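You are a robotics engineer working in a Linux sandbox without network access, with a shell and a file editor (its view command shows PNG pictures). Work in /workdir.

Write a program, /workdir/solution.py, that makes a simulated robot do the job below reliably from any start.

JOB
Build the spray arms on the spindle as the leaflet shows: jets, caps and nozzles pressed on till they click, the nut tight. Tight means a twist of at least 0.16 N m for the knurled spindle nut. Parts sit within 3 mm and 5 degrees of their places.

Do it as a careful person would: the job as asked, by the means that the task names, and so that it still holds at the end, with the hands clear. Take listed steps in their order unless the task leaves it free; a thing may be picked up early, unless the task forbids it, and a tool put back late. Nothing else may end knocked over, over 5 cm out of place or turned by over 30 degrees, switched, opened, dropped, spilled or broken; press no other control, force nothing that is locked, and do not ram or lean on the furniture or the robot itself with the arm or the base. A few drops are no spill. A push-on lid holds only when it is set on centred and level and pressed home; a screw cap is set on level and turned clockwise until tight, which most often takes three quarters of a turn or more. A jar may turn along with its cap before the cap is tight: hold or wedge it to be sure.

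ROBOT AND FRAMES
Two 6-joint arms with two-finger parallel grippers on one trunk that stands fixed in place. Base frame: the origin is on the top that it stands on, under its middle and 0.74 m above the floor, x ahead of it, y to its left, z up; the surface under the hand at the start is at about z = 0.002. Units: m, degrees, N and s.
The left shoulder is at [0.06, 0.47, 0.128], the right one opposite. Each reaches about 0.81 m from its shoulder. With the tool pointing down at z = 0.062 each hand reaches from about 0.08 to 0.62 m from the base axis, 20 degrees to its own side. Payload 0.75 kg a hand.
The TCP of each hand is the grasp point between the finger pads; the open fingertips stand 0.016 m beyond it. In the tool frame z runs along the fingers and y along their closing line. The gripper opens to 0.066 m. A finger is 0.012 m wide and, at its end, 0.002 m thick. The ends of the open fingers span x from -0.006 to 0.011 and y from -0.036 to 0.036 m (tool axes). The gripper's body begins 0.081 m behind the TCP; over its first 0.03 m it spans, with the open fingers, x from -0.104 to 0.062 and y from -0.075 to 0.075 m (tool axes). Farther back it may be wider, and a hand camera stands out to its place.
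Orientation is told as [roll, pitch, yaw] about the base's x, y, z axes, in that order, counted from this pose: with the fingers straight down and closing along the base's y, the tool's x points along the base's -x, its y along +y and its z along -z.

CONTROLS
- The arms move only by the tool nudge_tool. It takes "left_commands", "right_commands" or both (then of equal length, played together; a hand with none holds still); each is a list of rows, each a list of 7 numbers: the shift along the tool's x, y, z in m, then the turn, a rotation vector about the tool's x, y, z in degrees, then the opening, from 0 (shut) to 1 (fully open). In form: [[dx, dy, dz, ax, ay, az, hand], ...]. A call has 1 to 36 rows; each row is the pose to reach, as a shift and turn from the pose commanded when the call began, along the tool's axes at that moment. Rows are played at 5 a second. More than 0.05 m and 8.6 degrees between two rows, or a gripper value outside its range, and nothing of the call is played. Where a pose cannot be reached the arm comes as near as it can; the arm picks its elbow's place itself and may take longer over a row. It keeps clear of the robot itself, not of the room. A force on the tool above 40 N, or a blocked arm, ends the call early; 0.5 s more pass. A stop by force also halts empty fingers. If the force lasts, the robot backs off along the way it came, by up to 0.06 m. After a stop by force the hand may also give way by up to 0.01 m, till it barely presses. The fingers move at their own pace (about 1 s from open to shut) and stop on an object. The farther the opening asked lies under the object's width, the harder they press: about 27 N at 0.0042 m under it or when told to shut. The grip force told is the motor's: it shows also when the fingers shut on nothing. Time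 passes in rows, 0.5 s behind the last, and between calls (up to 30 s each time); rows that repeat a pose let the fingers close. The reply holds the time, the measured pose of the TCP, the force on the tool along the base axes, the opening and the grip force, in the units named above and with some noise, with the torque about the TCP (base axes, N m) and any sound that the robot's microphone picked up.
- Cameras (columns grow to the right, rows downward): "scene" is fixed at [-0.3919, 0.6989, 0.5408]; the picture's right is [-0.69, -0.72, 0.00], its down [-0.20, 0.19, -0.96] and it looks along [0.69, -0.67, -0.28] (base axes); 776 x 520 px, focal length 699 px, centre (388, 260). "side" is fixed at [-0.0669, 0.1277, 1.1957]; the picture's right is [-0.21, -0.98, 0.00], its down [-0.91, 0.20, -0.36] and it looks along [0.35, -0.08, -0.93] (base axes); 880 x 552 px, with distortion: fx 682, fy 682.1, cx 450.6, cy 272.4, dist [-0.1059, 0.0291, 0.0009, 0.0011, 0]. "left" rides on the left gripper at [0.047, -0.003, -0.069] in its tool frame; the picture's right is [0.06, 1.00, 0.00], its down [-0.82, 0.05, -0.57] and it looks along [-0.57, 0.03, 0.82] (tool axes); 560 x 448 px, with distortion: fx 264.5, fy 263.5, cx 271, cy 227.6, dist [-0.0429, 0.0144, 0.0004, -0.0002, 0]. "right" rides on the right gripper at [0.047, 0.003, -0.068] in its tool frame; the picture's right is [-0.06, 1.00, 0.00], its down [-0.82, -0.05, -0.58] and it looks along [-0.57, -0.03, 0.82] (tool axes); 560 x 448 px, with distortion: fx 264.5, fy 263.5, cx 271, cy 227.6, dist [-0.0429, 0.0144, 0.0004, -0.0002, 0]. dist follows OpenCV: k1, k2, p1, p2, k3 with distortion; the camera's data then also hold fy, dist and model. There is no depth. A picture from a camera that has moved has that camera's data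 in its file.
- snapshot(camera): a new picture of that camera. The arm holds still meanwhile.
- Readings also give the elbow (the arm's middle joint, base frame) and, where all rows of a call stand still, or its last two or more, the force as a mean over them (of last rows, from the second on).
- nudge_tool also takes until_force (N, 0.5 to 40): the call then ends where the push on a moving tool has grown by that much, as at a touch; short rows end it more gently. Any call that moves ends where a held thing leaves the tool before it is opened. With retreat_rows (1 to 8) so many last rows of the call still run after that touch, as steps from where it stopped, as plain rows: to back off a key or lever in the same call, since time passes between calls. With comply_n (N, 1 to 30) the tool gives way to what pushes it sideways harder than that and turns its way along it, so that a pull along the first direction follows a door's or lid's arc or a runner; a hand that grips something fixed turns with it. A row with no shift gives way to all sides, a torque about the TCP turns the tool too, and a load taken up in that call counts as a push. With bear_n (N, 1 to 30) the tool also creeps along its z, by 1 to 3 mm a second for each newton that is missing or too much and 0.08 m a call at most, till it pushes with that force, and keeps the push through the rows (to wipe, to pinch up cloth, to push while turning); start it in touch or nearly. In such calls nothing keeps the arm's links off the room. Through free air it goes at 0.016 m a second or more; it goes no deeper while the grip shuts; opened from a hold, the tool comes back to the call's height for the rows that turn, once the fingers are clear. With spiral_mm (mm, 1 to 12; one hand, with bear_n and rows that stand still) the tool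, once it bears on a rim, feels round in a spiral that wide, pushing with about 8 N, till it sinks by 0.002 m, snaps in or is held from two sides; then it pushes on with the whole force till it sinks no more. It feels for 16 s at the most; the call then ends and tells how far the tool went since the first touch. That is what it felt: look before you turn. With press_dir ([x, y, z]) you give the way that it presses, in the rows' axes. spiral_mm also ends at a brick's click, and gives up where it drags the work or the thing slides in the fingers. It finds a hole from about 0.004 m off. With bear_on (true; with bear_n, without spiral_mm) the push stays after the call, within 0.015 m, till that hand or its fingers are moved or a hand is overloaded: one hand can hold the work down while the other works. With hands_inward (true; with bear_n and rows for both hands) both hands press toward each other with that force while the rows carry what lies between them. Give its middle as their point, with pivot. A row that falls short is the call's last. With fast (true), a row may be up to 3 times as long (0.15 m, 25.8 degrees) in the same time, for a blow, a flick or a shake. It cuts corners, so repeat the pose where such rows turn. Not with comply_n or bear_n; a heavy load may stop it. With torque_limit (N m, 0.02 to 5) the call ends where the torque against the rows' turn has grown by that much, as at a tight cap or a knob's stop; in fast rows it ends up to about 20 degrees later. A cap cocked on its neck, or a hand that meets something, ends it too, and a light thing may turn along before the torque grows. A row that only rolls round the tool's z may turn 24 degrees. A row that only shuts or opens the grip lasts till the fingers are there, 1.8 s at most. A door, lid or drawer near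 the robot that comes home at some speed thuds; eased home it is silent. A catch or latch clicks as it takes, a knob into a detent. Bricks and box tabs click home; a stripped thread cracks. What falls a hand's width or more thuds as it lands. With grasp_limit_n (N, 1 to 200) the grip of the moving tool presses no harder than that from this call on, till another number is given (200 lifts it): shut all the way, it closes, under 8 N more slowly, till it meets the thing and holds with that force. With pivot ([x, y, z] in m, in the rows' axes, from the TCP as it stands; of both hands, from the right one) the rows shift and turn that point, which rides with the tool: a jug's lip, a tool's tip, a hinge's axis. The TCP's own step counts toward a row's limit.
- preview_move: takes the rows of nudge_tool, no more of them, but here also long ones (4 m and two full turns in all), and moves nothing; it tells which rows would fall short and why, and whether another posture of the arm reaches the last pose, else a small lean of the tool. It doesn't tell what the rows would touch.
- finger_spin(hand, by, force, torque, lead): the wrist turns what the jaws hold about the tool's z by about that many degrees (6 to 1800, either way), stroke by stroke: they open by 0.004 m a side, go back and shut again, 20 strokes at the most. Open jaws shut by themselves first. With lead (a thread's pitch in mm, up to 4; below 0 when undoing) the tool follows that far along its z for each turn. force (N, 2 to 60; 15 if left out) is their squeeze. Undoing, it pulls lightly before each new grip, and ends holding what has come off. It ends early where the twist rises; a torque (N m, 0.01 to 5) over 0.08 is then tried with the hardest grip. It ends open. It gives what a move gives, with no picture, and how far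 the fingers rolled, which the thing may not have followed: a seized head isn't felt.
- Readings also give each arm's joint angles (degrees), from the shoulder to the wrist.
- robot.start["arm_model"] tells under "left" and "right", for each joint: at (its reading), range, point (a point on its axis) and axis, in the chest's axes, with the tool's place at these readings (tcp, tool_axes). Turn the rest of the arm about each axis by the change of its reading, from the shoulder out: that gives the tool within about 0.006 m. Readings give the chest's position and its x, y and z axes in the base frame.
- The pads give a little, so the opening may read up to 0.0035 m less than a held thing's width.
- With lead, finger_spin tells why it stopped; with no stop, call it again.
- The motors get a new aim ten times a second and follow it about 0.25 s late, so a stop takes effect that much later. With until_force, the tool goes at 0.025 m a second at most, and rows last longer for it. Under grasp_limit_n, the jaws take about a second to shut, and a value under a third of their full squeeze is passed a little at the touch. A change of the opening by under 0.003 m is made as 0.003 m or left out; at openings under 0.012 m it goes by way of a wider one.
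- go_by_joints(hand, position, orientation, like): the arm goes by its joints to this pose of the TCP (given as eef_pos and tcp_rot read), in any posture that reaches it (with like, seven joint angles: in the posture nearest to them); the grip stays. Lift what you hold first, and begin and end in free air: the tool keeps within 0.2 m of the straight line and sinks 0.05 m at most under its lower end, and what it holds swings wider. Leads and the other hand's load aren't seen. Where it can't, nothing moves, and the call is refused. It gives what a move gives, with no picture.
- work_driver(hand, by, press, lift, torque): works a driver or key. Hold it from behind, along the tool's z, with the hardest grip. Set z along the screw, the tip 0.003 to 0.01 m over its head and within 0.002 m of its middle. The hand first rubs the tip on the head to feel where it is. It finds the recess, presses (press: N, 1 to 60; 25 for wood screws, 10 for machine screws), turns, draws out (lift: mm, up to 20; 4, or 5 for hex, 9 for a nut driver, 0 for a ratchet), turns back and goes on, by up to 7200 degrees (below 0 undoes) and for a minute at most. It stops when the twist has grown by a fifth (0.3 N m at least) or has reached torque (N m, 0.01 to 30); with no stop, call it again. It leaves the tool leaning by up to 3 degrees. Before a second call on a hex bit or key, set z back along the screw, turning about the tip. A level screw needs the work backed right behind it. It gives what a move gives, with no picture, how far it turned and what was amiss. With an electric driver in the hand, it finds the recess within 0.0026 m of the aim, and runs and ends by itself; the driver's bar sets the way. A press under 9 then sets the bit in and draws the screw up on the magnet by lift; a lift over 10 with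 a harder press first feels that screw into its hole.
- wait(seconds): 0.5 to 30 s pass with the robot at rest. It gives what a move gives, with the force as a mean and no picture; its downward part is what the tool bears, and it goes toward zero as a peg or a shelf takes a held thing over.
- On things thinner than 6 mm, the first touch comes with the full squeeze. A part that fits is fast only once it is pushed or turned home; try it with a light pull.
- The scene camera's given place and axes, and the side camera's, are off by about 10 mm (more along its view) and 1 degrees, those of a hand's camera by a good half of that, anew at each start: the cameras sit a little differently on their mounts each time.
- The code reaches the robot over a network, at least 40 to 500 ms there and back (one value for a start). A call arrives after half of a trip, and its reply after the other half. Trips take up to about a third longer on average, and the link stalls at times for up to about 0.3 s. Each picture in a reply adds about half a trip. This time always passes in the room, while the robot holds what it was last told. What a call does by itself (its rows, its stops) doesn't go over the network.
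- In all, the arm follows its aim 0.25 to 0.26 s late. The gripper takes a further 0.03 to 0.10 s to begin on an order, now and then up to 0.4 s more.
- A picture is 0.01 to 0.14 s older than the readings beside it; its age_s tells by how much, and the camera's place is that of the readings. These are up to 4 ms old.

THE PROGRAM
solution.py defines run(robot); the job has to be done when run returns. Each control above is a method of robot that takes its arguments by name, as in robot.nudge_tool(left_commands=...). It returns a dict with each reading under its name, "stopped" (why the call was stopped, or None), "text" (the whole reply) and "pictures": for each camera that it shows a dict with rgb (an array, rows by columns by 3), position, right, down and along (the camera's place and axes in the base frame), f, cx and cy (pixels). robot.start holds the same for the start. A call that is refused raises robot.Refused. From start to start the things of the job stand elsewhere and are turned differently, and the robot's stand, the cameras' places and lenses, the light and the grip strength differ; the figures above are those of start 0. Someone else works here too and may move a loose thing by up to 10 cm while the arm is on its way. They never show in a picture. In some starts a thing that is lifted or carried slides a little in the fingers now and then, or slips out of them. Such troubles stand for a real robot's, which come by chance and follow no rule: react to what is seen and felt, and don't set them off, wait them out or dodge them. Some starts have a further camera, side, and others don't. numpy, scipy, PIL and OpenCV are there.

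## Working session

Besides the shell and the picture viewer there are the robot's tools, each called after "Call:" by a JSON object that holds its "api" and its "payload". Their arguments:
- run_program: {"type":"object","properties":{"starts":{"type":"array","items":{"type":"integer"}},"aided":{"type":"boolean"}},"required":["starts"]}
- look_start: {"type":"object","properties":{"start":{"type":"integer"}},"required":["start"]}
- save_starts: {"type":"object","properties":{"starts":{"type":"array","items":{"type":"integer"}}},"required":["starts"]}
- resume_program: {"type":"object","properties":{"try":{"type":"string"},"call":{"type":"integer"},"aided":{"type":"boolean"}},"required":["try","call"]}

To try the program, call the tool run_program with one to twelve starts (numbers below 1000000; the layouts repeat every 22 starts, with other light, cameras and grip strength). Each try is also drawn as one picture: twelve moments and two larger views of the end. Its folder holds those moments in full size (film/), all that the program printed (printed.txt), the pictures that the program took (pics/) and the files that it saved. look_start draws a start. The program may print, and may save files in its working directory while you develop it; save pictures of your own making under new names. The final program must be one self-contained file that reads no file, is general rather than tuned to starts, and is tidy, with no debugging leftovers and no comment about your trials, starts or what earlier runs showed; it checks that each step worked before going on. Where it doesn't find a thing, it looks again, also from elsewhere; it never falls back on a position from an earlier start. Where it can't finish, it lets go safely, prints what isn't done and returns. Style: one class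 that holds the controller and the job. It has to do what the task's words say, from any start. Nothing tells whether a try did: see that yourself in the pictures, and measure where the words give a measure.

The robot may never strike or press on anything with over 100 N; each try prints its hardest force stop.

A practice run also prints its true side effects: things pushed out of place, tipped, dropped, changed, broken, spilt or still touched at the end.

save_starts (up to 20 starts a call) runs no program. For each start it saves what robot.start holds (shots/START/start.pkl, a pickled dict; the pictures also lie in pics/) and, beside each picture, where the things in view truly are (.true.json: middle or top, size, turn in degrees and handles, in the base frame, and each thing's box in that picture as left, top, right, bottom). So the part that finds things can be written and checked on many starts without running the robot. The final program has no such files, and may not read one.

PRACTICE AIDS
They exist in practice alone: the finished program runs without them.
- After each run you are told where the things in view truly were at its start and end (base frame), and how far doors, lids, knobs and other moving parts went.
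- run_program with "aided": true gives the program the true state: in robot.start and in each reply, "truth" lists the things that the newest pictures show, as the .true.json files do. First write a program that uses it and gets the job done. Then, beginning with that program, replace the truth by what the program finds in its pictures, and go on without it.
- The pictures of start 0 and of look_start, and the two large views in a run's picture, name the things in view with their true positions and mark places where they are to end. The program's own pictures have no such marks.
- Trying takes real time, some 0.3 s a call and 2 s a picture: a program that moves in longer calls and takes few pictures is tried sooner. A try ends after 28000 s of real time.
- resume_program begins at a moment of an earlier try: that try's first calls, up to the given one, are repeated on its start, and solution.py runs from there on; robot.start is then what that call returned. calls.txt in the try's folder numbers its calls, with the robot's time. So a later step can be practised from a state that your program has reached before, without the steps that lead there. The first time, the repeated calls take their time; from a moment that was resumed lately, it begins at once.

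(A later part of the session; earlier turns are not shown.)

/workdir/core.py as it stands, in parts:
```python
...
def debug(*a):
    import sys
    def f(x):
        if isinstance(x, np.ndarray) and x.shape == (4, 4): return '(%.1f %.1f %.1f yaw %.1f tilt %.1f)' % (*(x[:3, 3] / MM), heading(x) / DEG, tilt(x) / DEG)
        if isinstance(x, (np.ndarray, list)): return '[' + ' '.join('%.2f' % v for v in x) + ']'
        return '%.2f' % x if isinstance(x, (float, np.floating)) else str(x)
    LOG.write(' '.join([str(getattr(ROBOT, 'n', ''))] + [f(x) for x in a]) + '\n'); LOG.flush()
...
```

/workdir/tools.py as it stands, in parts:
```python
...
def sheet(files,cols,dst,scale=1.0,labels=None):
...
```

```bash
cd /workdir; awk '$1>=530 && $1<=680' runs/037_start93/debug.txt | cut -c1-150
```

```text
530     settle [0.36 0.90 0.33]
535   left 0.92 (235.0 -118.6 0.5 yaw -0.1 tilt 0.2)
535 pick wash jet (235.0 -118.6 0.5 yaw -0.1 tilt 0.2) 0.00 0.00 32.80
538   seen 0.93 (234.9 -118.5 0.9 yaw -0.1 tilt 0.1)
539     settle [0.67 -0.20 -0.93]
541   seen 0.84 (234.6 -118.3 1.4 yaw -0.1 tilt 0.1)
542     settle [0.83 -0.49 -1.10]
544   seen 0.96 (234.5 -118.2 1.8 yaw -0.1 tilt 0.4)
544   at grip [0.92 -0.71 -1.81]
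547   gripped 0.85 [4.94 0.44 18.55] [0.33 -0.12 -57.29] [0.15 -0.26 0.06]
550   held 0.91 [4.92 0.43 18.58] [0.29 -0.17 -57.29] 15.90
550 press wash jet -48.00 90.00
553   held 0.93 [4.94 0.43 18.43] [0.35 -0.19 -57.29] 15.90
553   track 0.85 (331.1 -224.3 52.4 yaw 179.6 tilt 0.1)
553   stub 0.62 [331.31 -176.16 78.45] 78.00
554     settle [-0.08 0.28 0.21]
557   miss [0.00 -0.13]
558   sink [-0.58 0.38 -0.46] False 3.00
559   sink [-0.69 0.21 -3.40] False 1.80
560   sink [-0.29 0.41 -5.39] False 5.40
561   sink [-0.19 0.42 -5.49] False 6.70
562   sink [-0.16 0.47 -5.67] True 8.10
564   held 0.93 [4.95 0.41 18.41] [0.34 -0.14 -57.29] 15.90
564   track 0.87 (331.2 -224.5 52.3 yaw -179.7 tilt 0.2)
564   on stub [-0.09 -0.79 -5.96] 1.21
565   bear 6 [330.81 -176.55 73.78] 11.80 0
566   bear 10 [330.72 -176.45 73.68] 13.90 0
567   bear 14 [330.81 -176.45 73.58] 17.80 0
568   bear 18 [330.81 -176.55 73.28] 23.10 0
569   bear 22 [330.35 -176.84 70.02] 21.00 0
570   bear 26 [330.49 -177.15 68.41] 29.20 1
573   SHIFT 0.97 [0.10 -0.01 -4.37] [-1.27 -0.04 -57.28]
573   held 0.97 [5.04 0.43 14.18] [-1.27 -0.04 -57.28] 15.70
573   track 0.87 (331.3 -224.3 52.4 yaw 180.0 tilt 0.2)
573   on stub [-0.14 -0.63 -6.15] 0.73
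578   track 0.86 (330.9 -223.6 52.5 yaw 179.5 tilt 0.2)
578 top wash jet -48.00 0 0.94 1.00 [-0.38 -48.81 20.10] (331.4 -175.5 72.1 yaw 179.5 tilt 0.1)
579     settle [-0.35 -0.08 -0.38]
584   miss [-0.11 0.29]
585   sink [0.29 0.00 0.84] False 1.50
586   sink [0.56 0.22 -0.63] False 3.70
587   sink [0.39 0.27 -1.76] False 1.50
588   sink [0.68 0.54 -1.86] False 6.10
589   sink [0.75 0.66 -1.93] True 9.90
590   bear 6 [332.14 -174.92 88.20] 8.20 0
591   bear 10 [332.17 -174.84 88.07] 16.40 0
592   bear 14 [332.18 -174.52 87.58] 16.50 0
593   bear 18 [331.94 -174.75 86.71] 23.30 1
595 pick wash jet (358.9 0.9 -0.1 yaw 0.0 tilt 0.3) 10.00 0.00 32.80
598   seen 0.99 (358.8 1.4 0.6 yaw -0.0 tilt 0.1)
599     settle [-0.29 -0.44 -2.06]
601   seen 0.93 (358.5 1.5 1.1 yaw -0.0 tilt 0.0)
602     settle [0.18 -0.11 -3.05]
603     settle [0.10 0.68 -1.38]
605   seen 0.87 (358.5 1.4 1.5 yaw -0.0 tilt 0.4)
605   at grip [0.11 0.49 -2.10]
608   gripped 0.94 [3.83 0.38 15.70] [0.71 -0.10 -57.29] [-0.01 -0.32 0.07]
611   held 0.95 [3.81 0.39 15.83] [0.38 -0.14 -57.29] 15.70
611 set down (242.0 -126.0 2.7 yaw -0.0 tilt 0.1) (245.9 -126.4 18.5 yaw -0.0 tilt 179.6)
613     settle [0.99 0.15 0.20]
618   left 0.91 (243.1 -127.1 0.7 yaw -0.1 tilt 0.3)
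618 pick wash jet (243.1 -127.1 0.7 yaw -0.1 tilt 0.3) 0.00 0.00 32.80
621   seen 0.93 (242.7 -127.1 1.0 yaw -0.1 tilt 0.2)
622     settle [0.16 -0.82 -0.61]
624   seen 0.85 (242.8 -126.7 1.5 yaw -0.1 tilt 0.1)
625     settle [0.05 -1.30 -1.98]
626     settle [-0.70 1.01 1.13]
628   seen 0.90 (243.0 -126.8 1.6 yaw -0.1 tilt 0.3)
628   at grip [-0.92 0.77 0.72]
631   gripped 0.89 [2.91 0.48 20.94] [0.38 0.01 -57.29] [0.06 -0.22 0.03]
634   held 0.93 [2.90 0.45 21.01] [0.37 0.00 -57.29] 15.70
634 press wash jet 48.00 -90.00
637   held 0.93 [2.89 0.46 20.93] [0.54 0.01 -57.29] 15.70
637   track 0.93 (330.4 -223.7 52.2 yaw 179.1 tilt 0.2)
637   stub 0.78 [329.68 -271.70 78.39] 78.00
638     settle [0.50 -1.26 -0.65]
641   miss [-0.21 -0.11]
642   sink [0.99 -0.11 -0.48] False 8.60
643   sink [1.05 -0.09 -0.66] True 10.50
644   wiggle -2.97
646   held 0.97 [3.16 0.43 20.77] [-1.40 -0.26 -57.28] 15.70
646   track 0.89 (330.3 -223.8 52.2 yaw 179.9 tilt 0.2)
646   on stub [0.10 0.43 -5.56] 2.10
647   bear 6 [330.51 -273.19 75.98] 7.70 0
648   bear 10 [330.52 -273.10 75.59] 11.90 0
649   bear 14 [330.39 -273.18 75.21] 17.00 0
650   bear 18 [330.53 -273.20 74.29] 19.80 1
653 pick spacer sleeve (404.1 -417.2 -0.1 yaw -0.1 tilt 0.2) 0.00 0.00 39.70
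656   seen 0.90 (404.7 -417.4 -0.2 yaw -0.1 tilt 0.1)
657     settle [1.03 0.19 0.06]
659   seen 0.94 (404.7 -417.2 -0.4 yaw -0.1 tilt 0.1)
660     settle [0.82 0.66 -0.30]
662   seen 0.89 (404.7 -417.1 -0.2 yaw -0.1 tilt 0.3)
662   at grip [0.69 0.59 -0.89]
665   gripped 0.91 [2.88 0.44 18.50] [0.72 0.03 -57.29] [0.01 -0.26 -0.03]
668   held 0.97 [2.86 0.42 18.51] [0.88 0.05 -57.29] 22.10
671   held 0.88 [2.85 0.41 18.51] [0.95 0.04 -57.29] 22.10
672     settle [-0.06 -0.18 -0.82]
674   held 0.89 [2.86 0.42 18.48] [0.93 0.04 -57.29] 22.10
675     settle [-0.44 -1.02 -0.66]
677     settle [-0.21 0.63 -1.17]
678   down [0.04 -0.84 0.43] [0.20 1.10 4.00]
679   down [-0.20 0.01 1.08] [1.60 1.70 4.50]
680   down [-0.45 0.54 0.72] [0.50 -0.10 4.70]
```

```bash
cd /workdir; python - <<'F'
import cv2,glob
from tools import sheet
fs=[f'runs/037_start{s}/film.png' for s in range(88,100)]
ims=[cv2.imread(f)[600:1000,20:620] for f in fs]
sheet(ims,3,'tmp/o.png',1.0,labels=list(range(88,100)))
F
```

```text
(no output)
```

View /workdir/tmp/o.png

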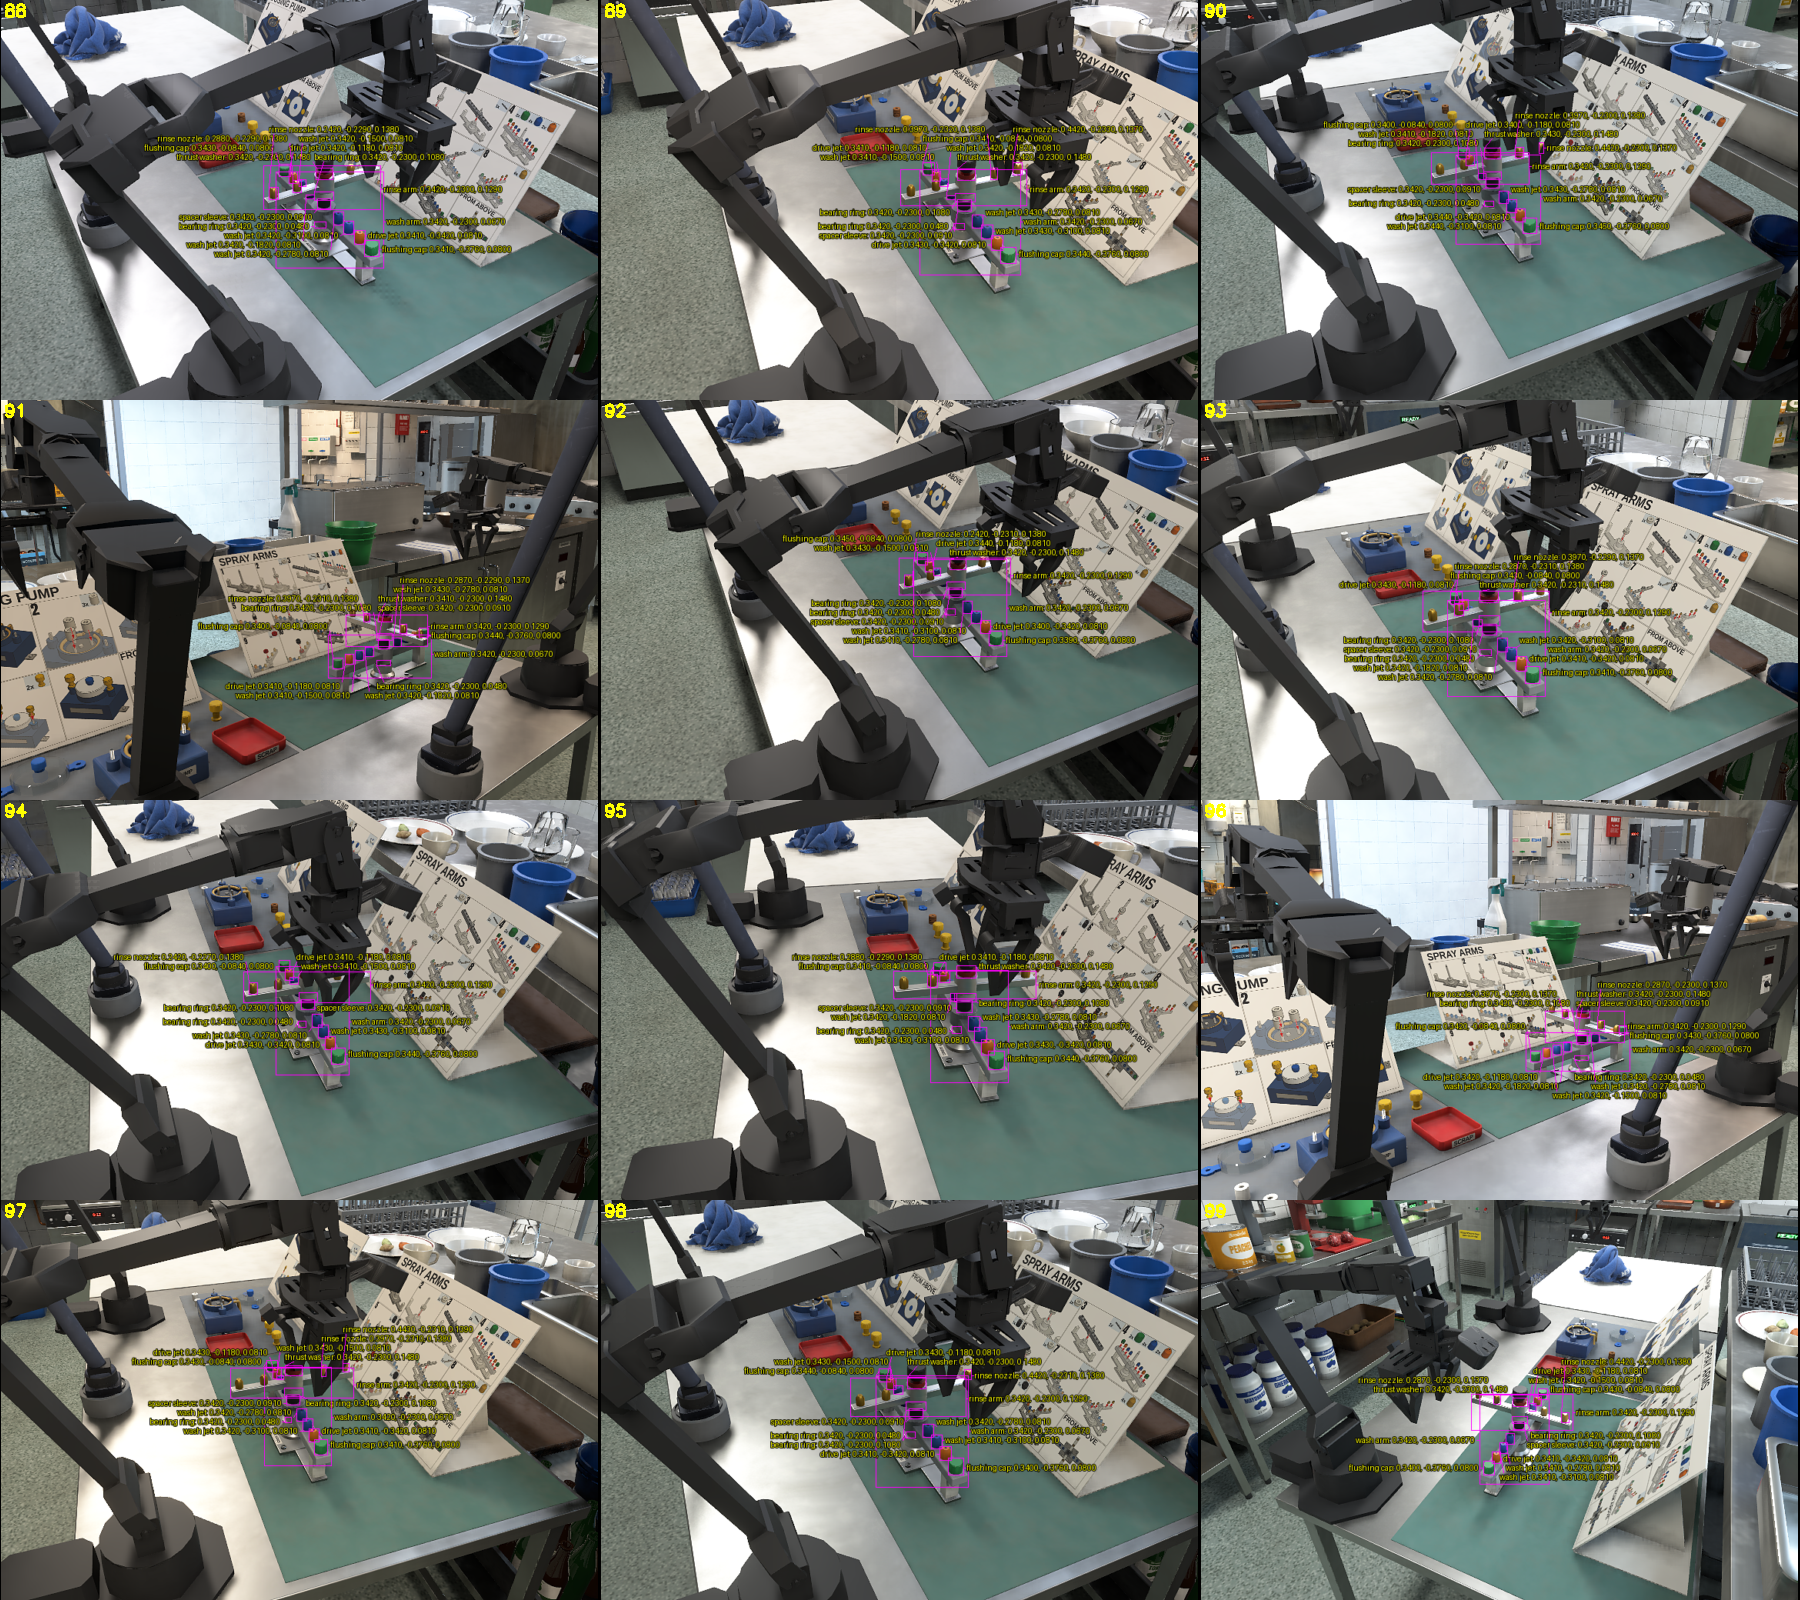

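```bash
cd /workdir; for s in $(seq 88 99); do echo "== $s: $(grep -E ' nut [0-9]' runs/037_start$s/debug.txt | tail -1 | cut -c1-80)"; grep -E "twist" runs/037_start$s/debug.txt | awk '{printf "%s ", $NF}'; echo; done
```

```text
== 88: 1009   nut 0.76 (343.5 -232.7 155.3 yaw -0.3 tilt 0.0)
0.31 0.37 0.35 0.41 0.64 
== 89: 965   nut 0.81 (340.7 -223.6 155.7 yaw 0.9 tilt 0.0)
0.33 0.34 0.60 
== 90: 884   nut 0.72 (341.2 -230.2 155.5 yaw 0.1 tilt 0.0)
0.27 0.31 0.33 0.38 0.65 
== 91: 1019   nut 0.85 (339.9 -228.5 154.7 yaw 0.3 tilt 0.0)
0.36 0.38 0.34 0.70 
== 92: 1069   nut 0.63 (341.4 -230.5 155.2 yaw -0.1 tilt 0.0)
0.30 0.32 0.39 0.36 0.45 
== 93: 1161   nut 0.78 (330.6 -225.0 155.4 yaw 0.7 tilt 0.0)
0.35 0.35 0.48 
== 94: 982   nut 0.75 (354.7 -240.6 155.2 yaw -1.5 tilt 0.0)
0.36 0.36 0.53 
== 95: 1132   nut 0.73 (342.1 -231.0 154.8 yaw -0.1 tilt 0.0)
0.33 0.30 0.32 0.54 
== 96: 961   nut 0.82 (334.9 -221.3 155.3 yaw 1.5 tilt 0.0)
0.36 0.36 0.34 0.76 
== 97: 1024   nut 0.75 (339.9 -238.1 155.5 yaw -1.2 tilt 0.0)
0.32 0.32 0.41 0.53 
== 98: 1044   nut 0.75 (338.6 -230.6 154.9 yaw 0.1 tilt 0.0)
0.32 0.37 0.36 0.52 
== 99: 954   nut 0.69 (338.2 -227.9 155.8 yaw 0.3 tilt 0.0)
0.32 0.31 0.56 
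```

```bash
cd /workdir; for r in runs/036_start* runs/037_start*; do python - "$r" <<'F'
import sys,re
r=sys.argv[1]
cur=None; out=[]
for l in open(r+'/debug.txt'):
    w=l.split()
    if len(w)>1 and w[1]=='press': cur=[w[3][:3]+w[4].split('.')[0],[]]; out.append(cur); last=None
    if cur is None: continue
    if len(w)>1 and w[1]=='top': cur[1].append('|')
    if len(w)>1 and w[1]=='bear':
        if cur[1] and cur[1][-1]!='|': cur[1].pop()
        cur[1].append(w[2]+('*' if w[-1]=='1' else ''))
print(r[5:], '  '.join(c[0]+':'+''.join(c[1]) for c in out if c[0].startswith('noz')))
F
done
```

```text
036_start76 noz-100:18|26|22*  noz100:  noz100:22*  noz-55:18|18*  noz55:22|22*
036_start77 noz-100:14*  noz100:22*  noz-55:18*  noz55:18*
036_start78 noz-100:14*  noz100:22|22*  noz-55:18|26|26*  noz55:  noz55:22|26*
036_start79 noz-100:14|14*  noz100:22*  noz-55:14*  noz55:  noz55:22|26*
036_start80 noz-100:18*  noz100:22*  noz-55:14*  noz55:22*
036_start81 noz-100:18|14*  noz100:22|22*  noz-55:18*  noz55:22|26*
036_start82 noz-100:18|  noz100:18*  noz-55:22*  noz55:18*
036_start83 noz-100:  noz-100:18*  noz100:22*  noz-55:14*  noz55:22*
036_start84 noz-100:22|18*  noz100:26|  noz-55:18*  noz55:26|18*
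036_start85 noz-100:14*  noz100:26*  noz-55:14*  noz55:22*
036_start86 noz-100:14*  noz100:22*  noz-55:18*  noz55:22|22*
036_start87 noz-100:18*  noz100:22*  noz-55:18*  noz55:18*
037_start88 noz-100:18|26|26|30|30|30*  noz100:18*  noz-55:18|18*  noz55:22|18*
037_start89 noz-100:18*  noz100:22|18*  noz-55:18*  noz55:22|22*
037_start90 noz-100:18*  noz100:18*  noz-55:18*  noz55:22*
037_start91 noz-100:18*  noz100:18*  noz-55:14*  noz55:22*
037_start92 noz-100:18|26|26|30|26*  noz100:  noz100:18*  noz-55:18|22*  noz55:18*
037_start93 noz-100:  noz-100:14*  noz100:22|22*  noz-55:14|18*  noz55:22*
037_start94 noz-100:14*  noz100:26*  noz-55:18*  noz55:18*
037_start95 noz-100:18|26|26|30|18*  noz100:22|22*  noz-55:18|26|26*  noz55:18|14*
037_start96 noz-100:18  noz100:22*  noz-55:18*  noz55:22*
037_start97 noz-100:18|10*  noz100:26|22*  noz-55:22*  noz55:22|22*
037_start98 noz-100:18*  noz100:22*  noz-55:18*  noz55:18*
037_start99 noz-100:18|14*  noz100:22|22*  noz-55:14*  noz55:22|22*
```

```bash
cd /workdir; awk '/press rinse nozzle -100/{f=1} /press rinse nozzle 100/{f=0} f' runs/037_start88/debug.txt | grep -v -E "settle|seen|pick|grip" | cut -c1-150; echo; awk '/press rinse nozzle -100/{f=1} /press rinse nozzle 100/{f=0} f' runs/037_start92/debug.txt | grep -v -E "settle|seen|pick|grip"| cut -c1-150
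```

```text
607 press rinse nozzle -100.00 0.00
610   held 0.94 [3.96 0.14 19.76] [-0.23 -0.19 -57.29] 13.30
610   track 0.70 (343.5 -232.2 112.3 yaw 89.4 tilt 0.3)
610   stub 0.71 [443.18 -233.13 136.45] 135.70
615   miss [0.00 -0.28]
616   sink [0.01 1.05 -5.04] False 0.90
617   sink [0.14 0.81 -6.03] False 2.30
618   sink [0.14 0.81 -6.43] False 3.40
619   sink [0.20 0.91 -6.54] True 7.50
621   held 0.94 [3.88 0.13 19.84] [0.36 -0.16 -57.29] 13.30
621   track 0.78 (343.1 -232.2 113.0 yaw 89.8 tilt 2.4)
621   on stub [0.83 0.49 -3.72] 1.06
622   bear 6 [443.59 -231.44 131.41] 12.30 0
623   bear 10 [443.66 -230.95 130.21] 11.50 0
624   bear 14 [443.73 -230.78 129.32] 19.10 0
625   bear 18 [443.20 -230.27 123.82] 18.90 0
628   SHIFT 0.91 [0.06 -0.05 -5.15] [-0.79 -0.21 -57.29]
628   held 0.91 [4.01 0.09 14.81] [-0.79 -0.21 -57.29] 13.20
628   track 0.79 (343.1 -232.2 112.6 yaw 91.1 tilt 2.5)
628   on stub [0.71 0.57 -5.67] 2.36
633   track 0.65 (343.7 -232.3 112.3 yaw 90.8 tilt 0.3)
633 top rinse nozzle -100.00 0 0.87 0.95 [0.76 -100.13 17.71] (443.5 -230.4 129.7 yaw 90.8 tilt 2.8)
637   miss [-0.01 -0.03]
638   sink [0.40 -0.22 -3.67] False 1.30
639   sink [0.39 -0.22 -4.17] False 4.20
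640   sink [0.57 -0.15 -4.66] False 4.00
641   sink [0.57 -0.05 -4.76] True 7.00
642   bear 6 [444.54 -230.35 142.03] 11.00 0
643   bear 10 [445.07 -229.95 141.64] 14.30 0
644   bear 14 [446.41 -230.23 140.14] 15.90 0
645   bear 18 [446.84 -230.26 139.75] 25.90 0
646   bear 22 [446.93 -230.36 139.55] 29.10 0
647   bear 26 [446.93 -230.46 139.25] 31.40 0
652   track 0.61 (343.5 -232.0 112.4 yaw 90.5 tilt 0.2)
652 top rinse nozzle -100.00 0 0.90 0.97 [0.87 -99.61 17.82] (443.0 -230.8 129.8 yaw 90.6 tilt 10.5)
656   miss [-0.34 0.12]
657   sink [0.79 0.03 -4.00] False 0.60
658   sink [0.96 0.32 -5.60] False 2.40
659   sink [1.06 0.62 -5.80] False 4.70
660   sink [1.13 0.52 -6.10] False 2.90
661   sink [1.13 0.62 -6.10] True 11.00
662   bear 6 [445.89 -230.00 140.52] 11.30 0
663   bear 10 [445.99 -229.80 140.32] 14.30 0
664   bear 14 [446.12 -229.12 139.83] 15.30 0
665   bear 18 [446.12 -229.02 139.63] 20.70 0
666   bear 22 [446.19 -229.13 139.43] 22.60 0
667   bear 26 [446.38 -229.33 139.13] 30.20 0
672   track 0.66 (343.5 -232.3 112.2 yaw 91.0 tilt 0.1)
672 top rinse nozzle -100.00 0 0.91 0.96 [0.65 -99.72 17.17] (443.0 -230.1 129.2 yaw 91.2 tilt 11.3)
680   miss [-0.59 0.06]
681   sink [0.78 -0.24 -4.59] False -2.60
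682   sink [0.76 0.16 -5.00] False -0.20
683   sink [0.76 0.26 -5.10] False 3.50
684   sink [0.82 0.35 -5.50] False 4.60
685   sink [0.92 0.35 -5.50] True 7.90
686   bear 6 [445.66 -229.86 140.23] 9.60 0
687   bear 10 [445.76 -229.56 139.93] 13.50 0
688   bear 14 [445.69 -228.83 139.72] 23.90 0
689   bear 18 [445.72 -228.73 139.73] 20.30 0
690   bear 22 [445.69 -228.73 139.52] 22.40 0
691   bear 26 [445.69 -228.83 139.32] 30.50 0
692   bear 30 [445.79 -228.76 139.04] 35.00 0
697   track 0.69 (343.4 -232.0 112.3 yaw 91.4 tilt 0.2)
697 top rinse nozzle -100.00 0 0.93 0.96 [0.92 -99.61 17.08] (442.9 -229.3 129.1 yaw 91.4 tilt 10.6)
701   miss [-0.36 -0.06]
702   sink [0.73 0.68 -3.79] False -1.80
703   sink [1.26 1.31 -4.09] False 3.70
704   sink [1.29 0.85 -5.38] False 0.70
705   sink [1.26 0.84 -5.68] False 3.20
706   sink [1.26 0.84 -5.68] True 6.80
707   bear 6 [446.52 -227.87 140.10] 11.00 0
708   bear 10 [446.49 -227.80 139.71] 11.40 0
709   bear 14 [446.32 -227.73 139.42] 16.30 0
710   bear 18 [446.35 -227.40 139.12] 24.00 0
711   bear 22 [446.35 -227.50 139.02] 25.20 0
712   bear 26 [446.61 -227.58 138.70] 26.80 0
713   bear 30 [446.61 -227.68 138.50] 36.00 0
718   track 0.64 (343.3 -232.2 112.4 yaw 91.6 tilt 0.1)
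718 top rinse nozzle -100.00 0 0.93 0.96 [0.77 -99.60 16.78] (442.9 -229.0 128.8 yaw 91.7 tilt 10.7)
721   miss [-0.24 -0.13]
722   sink [0.56 1.14 -4.30] False -0.10
723   sink [0.60 1.30 -5.29] False -0.10
724   sink [0.67 1.20 -5.40] False 6.00
725   sink [0.77 1.30 -5.60] False 6.80
726   sink [1.00 1.50 -5.79] True 11.10
727   bear 6 [445.39 -227.55 139.79] 10.70 0
728   bear 10 [445.47 -227.40 139.40] 12.20 0
729   bear 14 [445.48 -226.47 139.39] 20.80 0
730   bear 18 [445.51 -226.04 139.08] 25.30 0
731   bear 22 [445.70 -226.15 138.78] 23.40 0
732   bear 26 [445.70 -226.15 138.68] 33.10 0
733 STOP stopped in row 3 (right hand): the force on the tool passed its limit at 40 N (the readings are from after the stop); the commanded pose is n
734   bear 30 [446.19 -226.92 138.87] 2.50 1
752   held 0.75 [4.38 0.03 18.73] [0.21 -0.10 -57.30] 13.00

670 press rinse nozzle -100.00 0.00
673   held 0.96 [4.00 0.32 20.78] [0.18 -0.12 -57.30] 13.20
673   track 0.67 (341.1 -230.0 111.4 yaw 90.2 tilt 0.2)
673   stub 0.76 [441.01 -229.45 134.91] 135.70
676   miss [-0.14 0.30]
677   sink [0.19 0.36 -4.14] False 5.10
678   sink [-0.02 0.43 -5.12] False 3.20
679   sink [-0.02 0.49 -5.21] False 9.10
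680   sink [0.18 0.49 -5.71] True 7.90
682   held 0.98 [4.13 0.29 20.88] [-0.63 -0.16 -57.29] 13.00
682   track 0.78 (341.0 -230.5 112.8 yaw 90.6 tilt 1.7)
682   on stub [0.54 0.32 -3.71] 1.84
683   bear 6 [441.88 -228.35 133.06] 8.40 0
684   bear 10 [441.68 -227.95 132.36] 17.90 0
685   bear 14 [441.48 -227.01 130.35] 20.70 0
686   bear 18 [441.06 -226.19 123.90] 19.60 0
689   SHIFT 0.74 [-0.09 -0.07 -6.38] [-4.44 -0.11 -57.12]
689   held 0.74 [3.95 0.26 14.40] [-4.44 -0.11 -57.12] 12.50
689   track 0.75 (340.9 -230.1 112.7 yaw 91.5 tilt 2.3)
689   on stub [1.96 0.52 -6.19] 6.16
694   track 0.60 (341.3 -230.3 111.4 yaw 91.5 tilt 0.2)
694 top rinse nozzle -100.00 0 0.89 0.71 [-0.01 -99.79 17.53] (441.0 -227.7 129.5 yaw 91.5 tilt 9.0)
702   miss [-0.26 -0.19]
703   sink [0.76 0.56 -2.58] False 2.50
704   sink [0.86 0.56 -2.68] False 5.30
705   sink [1.03 0.43 -3.37] False 7.20
706   sink [1.56 0.76 -3.58] False 10.40
707   sink [2.21 0.30 -3.87] True 12.80
708   bear 6 [444.16 -226.36 142.16] 7.60 0
709   bear 10 [444.69 -226.03 141.65] 17.40 0
710   bear 14 [445.11 -225.93 141.24] 17.90 0
711   bear 18 [445.34 -225.83 140.84] 20.40 0
712   bear 22 [445.24 -225.93 140.84] 31.10 0
713   bear 26 [445.23 -225.93 140.54] 34.00 0
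718   track 0.59 (341.5 -230.0 111.6 yaw 92.5 tilt 0.3)
718 top rinse nozzle -100.00 0 0.97 0.81 [0.36 -99.39 17.07] (440.5 -225.5 129.1 yaw 92.4 tilt 12.9)
723   miss [-0.38 0.19]
724   sink [0.93 -0.12 -3.00] False 2.30
725   sink [1.00 -0.05 -3.39] False 1.60
726   sink [1.10 0.05 -3.49] False 7.20
727   sink [1.10 0.25 -3.69] True 9.50
728   bear 6 [443.89 -224.74 141.85] 8.70 0
729   bear 10 [443.89 -224.74 141.65] 13.20 0
730   bear 14 [444.09 -224.54 141.35] 17.60 0
731   bear 18 [444.62 -224.31 140.93] 19.90 0
732   bear 22 [444.62 -224.41 140.73] 28.60 0
733   bear 26 [444.62 -224.44 140.44] 32.00 0
738   track 0.57 (341.2 -230.0 111.6 yaw 92.7 tilt 0.2)
738 top rinse nozzle -100.00 0 0.91 0.83 [0.39 -99.20 16.79] (440.3 -225.3 128.8 yaw 92.5 tilt 12.6)
741   miss [-0.30 -0.26]
742   sink [1.37 0.95 -3.37] False 1.30
743   sink [1.37 0.85 -3.47] False 5.40
744   sink [1.57 0.95 -3.57] False 9.60
745   sink [1.51 1.22 -3.86] False 7.80
746   sink [1.51 1.32 -3.96] True 10.40
747   bear 6 [444.64 -223.38 141.32] 8.70 0
748   bear 10 [444.74 -223.28 141.22] 14.30 0
749   bear 14 [444.96 -223.08 140.92] 18.50 0
750   bear 18 [445.16 -222.88 140.72] 19.80 0
751   bear 22 [445.16 -222.78 140.32] 32.40 0
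752   bear 26 [445.16 -222.98 140.02] 34.50 0
753 STOP stopped in row 3 (right hand): the force on the tool passed its limit at 40 N (the readings are from after the stop); the commanded pose is n
754   bear 30 [446.44 -222.92 141.18] 2.80 0
759   track 0.60 (341.2 -230.1 111.8 yaw 92.9 tilt 0.1)
759 top rinse nozzle -100.00 0 0.90 0.75 [0.11 -99.16 16.93] (440.3 -225.2 128.9 yaw 92.8 tilt 7.6)
767   miss [-1.04 -0.27]
768   sink [0.99 0.76 -3.99] False 1.60
769   sink [1.03 0.83 -4.88] False 1.10
770   sink [1.13 0.83 -4.88] False 6.20
771   sink [1.86 1.16 -5.09] False 10.20
772   sink [1.97 1.33 -5.58] True 7.20
773   bear 6 [443.48 -223.39 140.40] 10.20 0
774   bear 10 [443.71 -222.96 140.19] 16.90 0
775   bear 14 [443.68 -222.86 139.89] 16.40 0
776   bear 18 [444.01 -222.86 139.79] 25.10 0
777   bear 22 [444.01 -222.76 139.49] 27.20 0
778   bear 26 [443.58 -222.65 138.49] 29.10 1
801   held 0.89 [4.50 0.27 18.86] [-0.37 -0.07 -57.29] 13.20
```

```bash
cd /workdir; cat src/5_find.py | head -120
```

```text
# ---------------------------------------------------------------- the things of the job

def small_part(name, count, colour, grip, *shape):
    """A round part. Its colour is a hue (degrees) with a saturation, or a word; grip is how high the fingers' ends go."""
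    return SimpleNamespace(name=name, count=count, colour=colour, grip=grip * MM, yaw=0.0, shape=list(shape), stubs=None,
                           radius=max(solid.a for solid in shape), height=max(solid.z1 for solid in shape))


def spray_arm(name, yaw, sag, bar, hub, top, stubs):
    """A bar along y with a hub, which the leaflet shows turned by yaw on the stand, where a press tips it by sag.

    Each stub is told by its distance from the hub, its radius, that of its mouth, and the part that goes on it.
    """
    fittings = {side * y * MM: part for y, _, _, part in stubs for side in (-1, 1)}
    stubs = {side * y * MM: [cone(bar.z1 / MM, top - 1.5, radius, y=side * y, rims=(True, False)), circle(top, mouth, y=side * y)]
             for y, radius, mouth, _ in stubs for side in (-1, 1)}
    return SimpleNamespace(name=name, count=1, colour=None, grip=6 * MM, yaw=yaw * DEG, radius=hub.a, height=hub.z1,
                           sag=sag * DEG, bar=bar, stubs=stubs, stub_top=top * MM, fittings=fittings,
                           shape=[bar, hub, circle(hub.z1 / MM - 1, 6.1)] + sum(stubs.values(), []))


def tapered(radius, shoulder, top, top_radius, foot=0.0):
    return cone(foot, shoulder, radius, rims=(True, False)), cone(shoulder, top, radius, top_radius, rims=(False, True))


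RING = small_part("bearing ring", 2, "white", 2.5, cone(1.1, 12, 16.9), circle(11.4, 6.15))
SLEEVE = small_part("spacer sleeve", 1, "black", 4, cone(1.1, 22, 11.85), circle(21.3, 6.25))
WASHER = small_part("thrust washer", 1, (29, 0.9), 2, cone(0.9, 8, 15), circle(7.5, 6.15))
CAP = small_part("flushing cap", 2, (150, 0.6), 3, *tapered(10.9, 14.6, 16.7, 9.8), circle(0, 6.6))
DRIVE_JET = small_part("drive jet", 2, (62, 0.78), 3.5, *tapered(8.4, 12.5, 18, 5), circle(18, 1.9), circle(0, 4.9))
WASH_JET = small_part("wash jet", 4, (-77, 0.78), 3.5, *DRIVE_JET.shape)
NOZZLE = small_part("rinse nozzle", 4, (96, 0.58), 3, *tapered(7, 10.4, 17.2, 4), circle(17.2, 0.95), circle(0, 4.1))
NUT = small_part("spindle nut", 1, "black", 8, cone(0, 7, 10.5), *tapered(15.6, 19.9, 22.1, 14.1, foot=7))
WASH_ARM = spray_arm("wash arm", 0, 0.6, box(0.4, 16.7, 13.8, 161.3), cone(0, 25.6, 21.8), 26,
                     [(146, 5.8, 4.3, CAP), (112, 4.1, 2.2, DRIVE_JET), (80, 4.1, 2.2, WASH_JET), (48, 4.1, 2.2, WASH_JET)])
RINSE_ARM = spray_arm("rinse arm", 90, 2.2, box(0.2, 14.1, 7.8, 115), cone(0, 29.8, 17.7), 23.7,
                      [(100, 3.35, 1.3, NOZZLE), (55, 3.35, 1.3, NOZZLE)])
STAND = SimpleNamespace(name="stand", count=1, colour=None, radius=70 * MM, height=0.0, shape=[
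    box(0, 7.1, 44, 54.6), box(0, 5.1, 14.4, 144.7), box(5, 50.5, 11.8, 9.6, y=130.1), box(5, 50.5, 11.8, 9.6, y=-130.1),
    cone(7, 14, 27.6, 20.7, rims=(True, False)), cone(14, 39.4, 20.7, rims=(False, True)), cone(39.4, 151.4, 5.8),
    cone(151.4, 164, 3.9, rims=(False, False)), circle(165.1, 3)])
KINDS = [WASH_ARM, RINSE_ARM, RING, WASHER, NUT, SLEEVE, CAP, DRIVE_JET, WASH_JET, NOZZLE]
COLLAR_TOP, SHAFT_TOP, SPINDLE_TOP = 40 * MM, 154 * MM, 166 * MM


def thing(kind, place, shape=None, step=4 * MM):
    shape = shape or kind.shape
    return SimpleNamespace(kind=kind, place=place, shape=shape, points=surface(shape, step), fittings={})


def cloud(things):
    return np.vstack([carry(item.place, item.points) for item in things])


def shifted(shape, y, z):
    return [SimpleNamespace(**{**vars(solid), "y": solid.y + y, "z0": solid.z0 + z, "z1": solid.z1 + z}) for solid in shape]


def fitted_shape(kind, fittings):
    """An arm's shape with parts on its stubs; fittings tells their kinds by the stubs' places."""
    return kind.shape[:3] + [solid for y, stub in kind.stubs.items()
                             for solid in (shifted(fittings[y].shape, y, kind.bar.z1 + 1.2 * MM) if y in fittings else stub)]


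def pressed(arm, y):
    """The place that an arm on the spindle takes under a press on its stub at y."""
    edge = np.array([0, np.sign(y) * arm.kind.radius, arm.kind.height / 2])
    return arm.place @ pose(edge, turn([-np.sign(y) * arm.kind.sag, 0, 0])) @ pose(-edge)


def middle(part):
    return carry(part.place, part.kind.height / 2 * UP)


def tilt(place):
    return np.arccos(np.clip(place[2, 2], -1, 1))


def on_its_side(place):
    return 45 * DEG < tilt(place) < 135 * DEG


# ---------------------------------------------------------------- finding things on the bench

CELL = 2 * MM
BENCH = np.stack(np.meshgrid(np.arange(0, 0.68, CELL), np.arange(-0.64, 0.22, CELL), [12 * MM], indexing="ij"), -1)[:, :, 0]
FREE_BENCH = (np.linalg.norm(BENCH - SHOULDERS["right"] * [1, 1, 0], axis=2) > 0.11) & (np.linalg.norm(BENCH, axis=2) > 0.07)


def doubts(x, y, z, tilt=0.01, yaw=0.01):
    """For fit_shape, from mm and degrees."""
    return np.array([x * MM, y * MM, z * MM, tilt * DEG, tilt * DEG, yaw * DEG])


def bench_picture(views, covers):
    """The bench from straight above: for each cell, the median colour over the views that show it (else not a number)."""
    layers = np.empty((len(views), *BENCH.shape), np.float32)
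    for layer, view in zip(layers, views):
        blocked = view.fingers.copy()
        for cover in covers:
            for solid in cover.shape:
                if cover.place[2, 3] + solid.z1 > 35 * MM:
                    blot(blocked, view, solid, cover.place)
        pixels, shown = project(view, BENCH)
        rays = BENCH - view.camera[:3, 3]
        shown &= (sample(blocked, pixels) == 0) & (rays[..., 2] < -0.5 * np.linalg.norm(rays, axis=2))
        layer[:] = np.where(shown[..., None], sample(view.lab, pixels), np.nan)
    layers.sort(axis=0)
    count = np.isfinite(layers).sum(0, keepdims=True)
    return (np.take_along_axis(layers, (count - 1) // 2, 0) + np.take_along_axis(layers, count // 2, 0))[0] / 2


def saturations(lab):
    """Hue and saturation as a complex number, which shadows hardly change."""
    return lab[..., 1] / (lab[..., 0] + 16) + 1j * (lab[..., 2] / (lab[..., 0] + 16))


def likeness(lab, colour):
```

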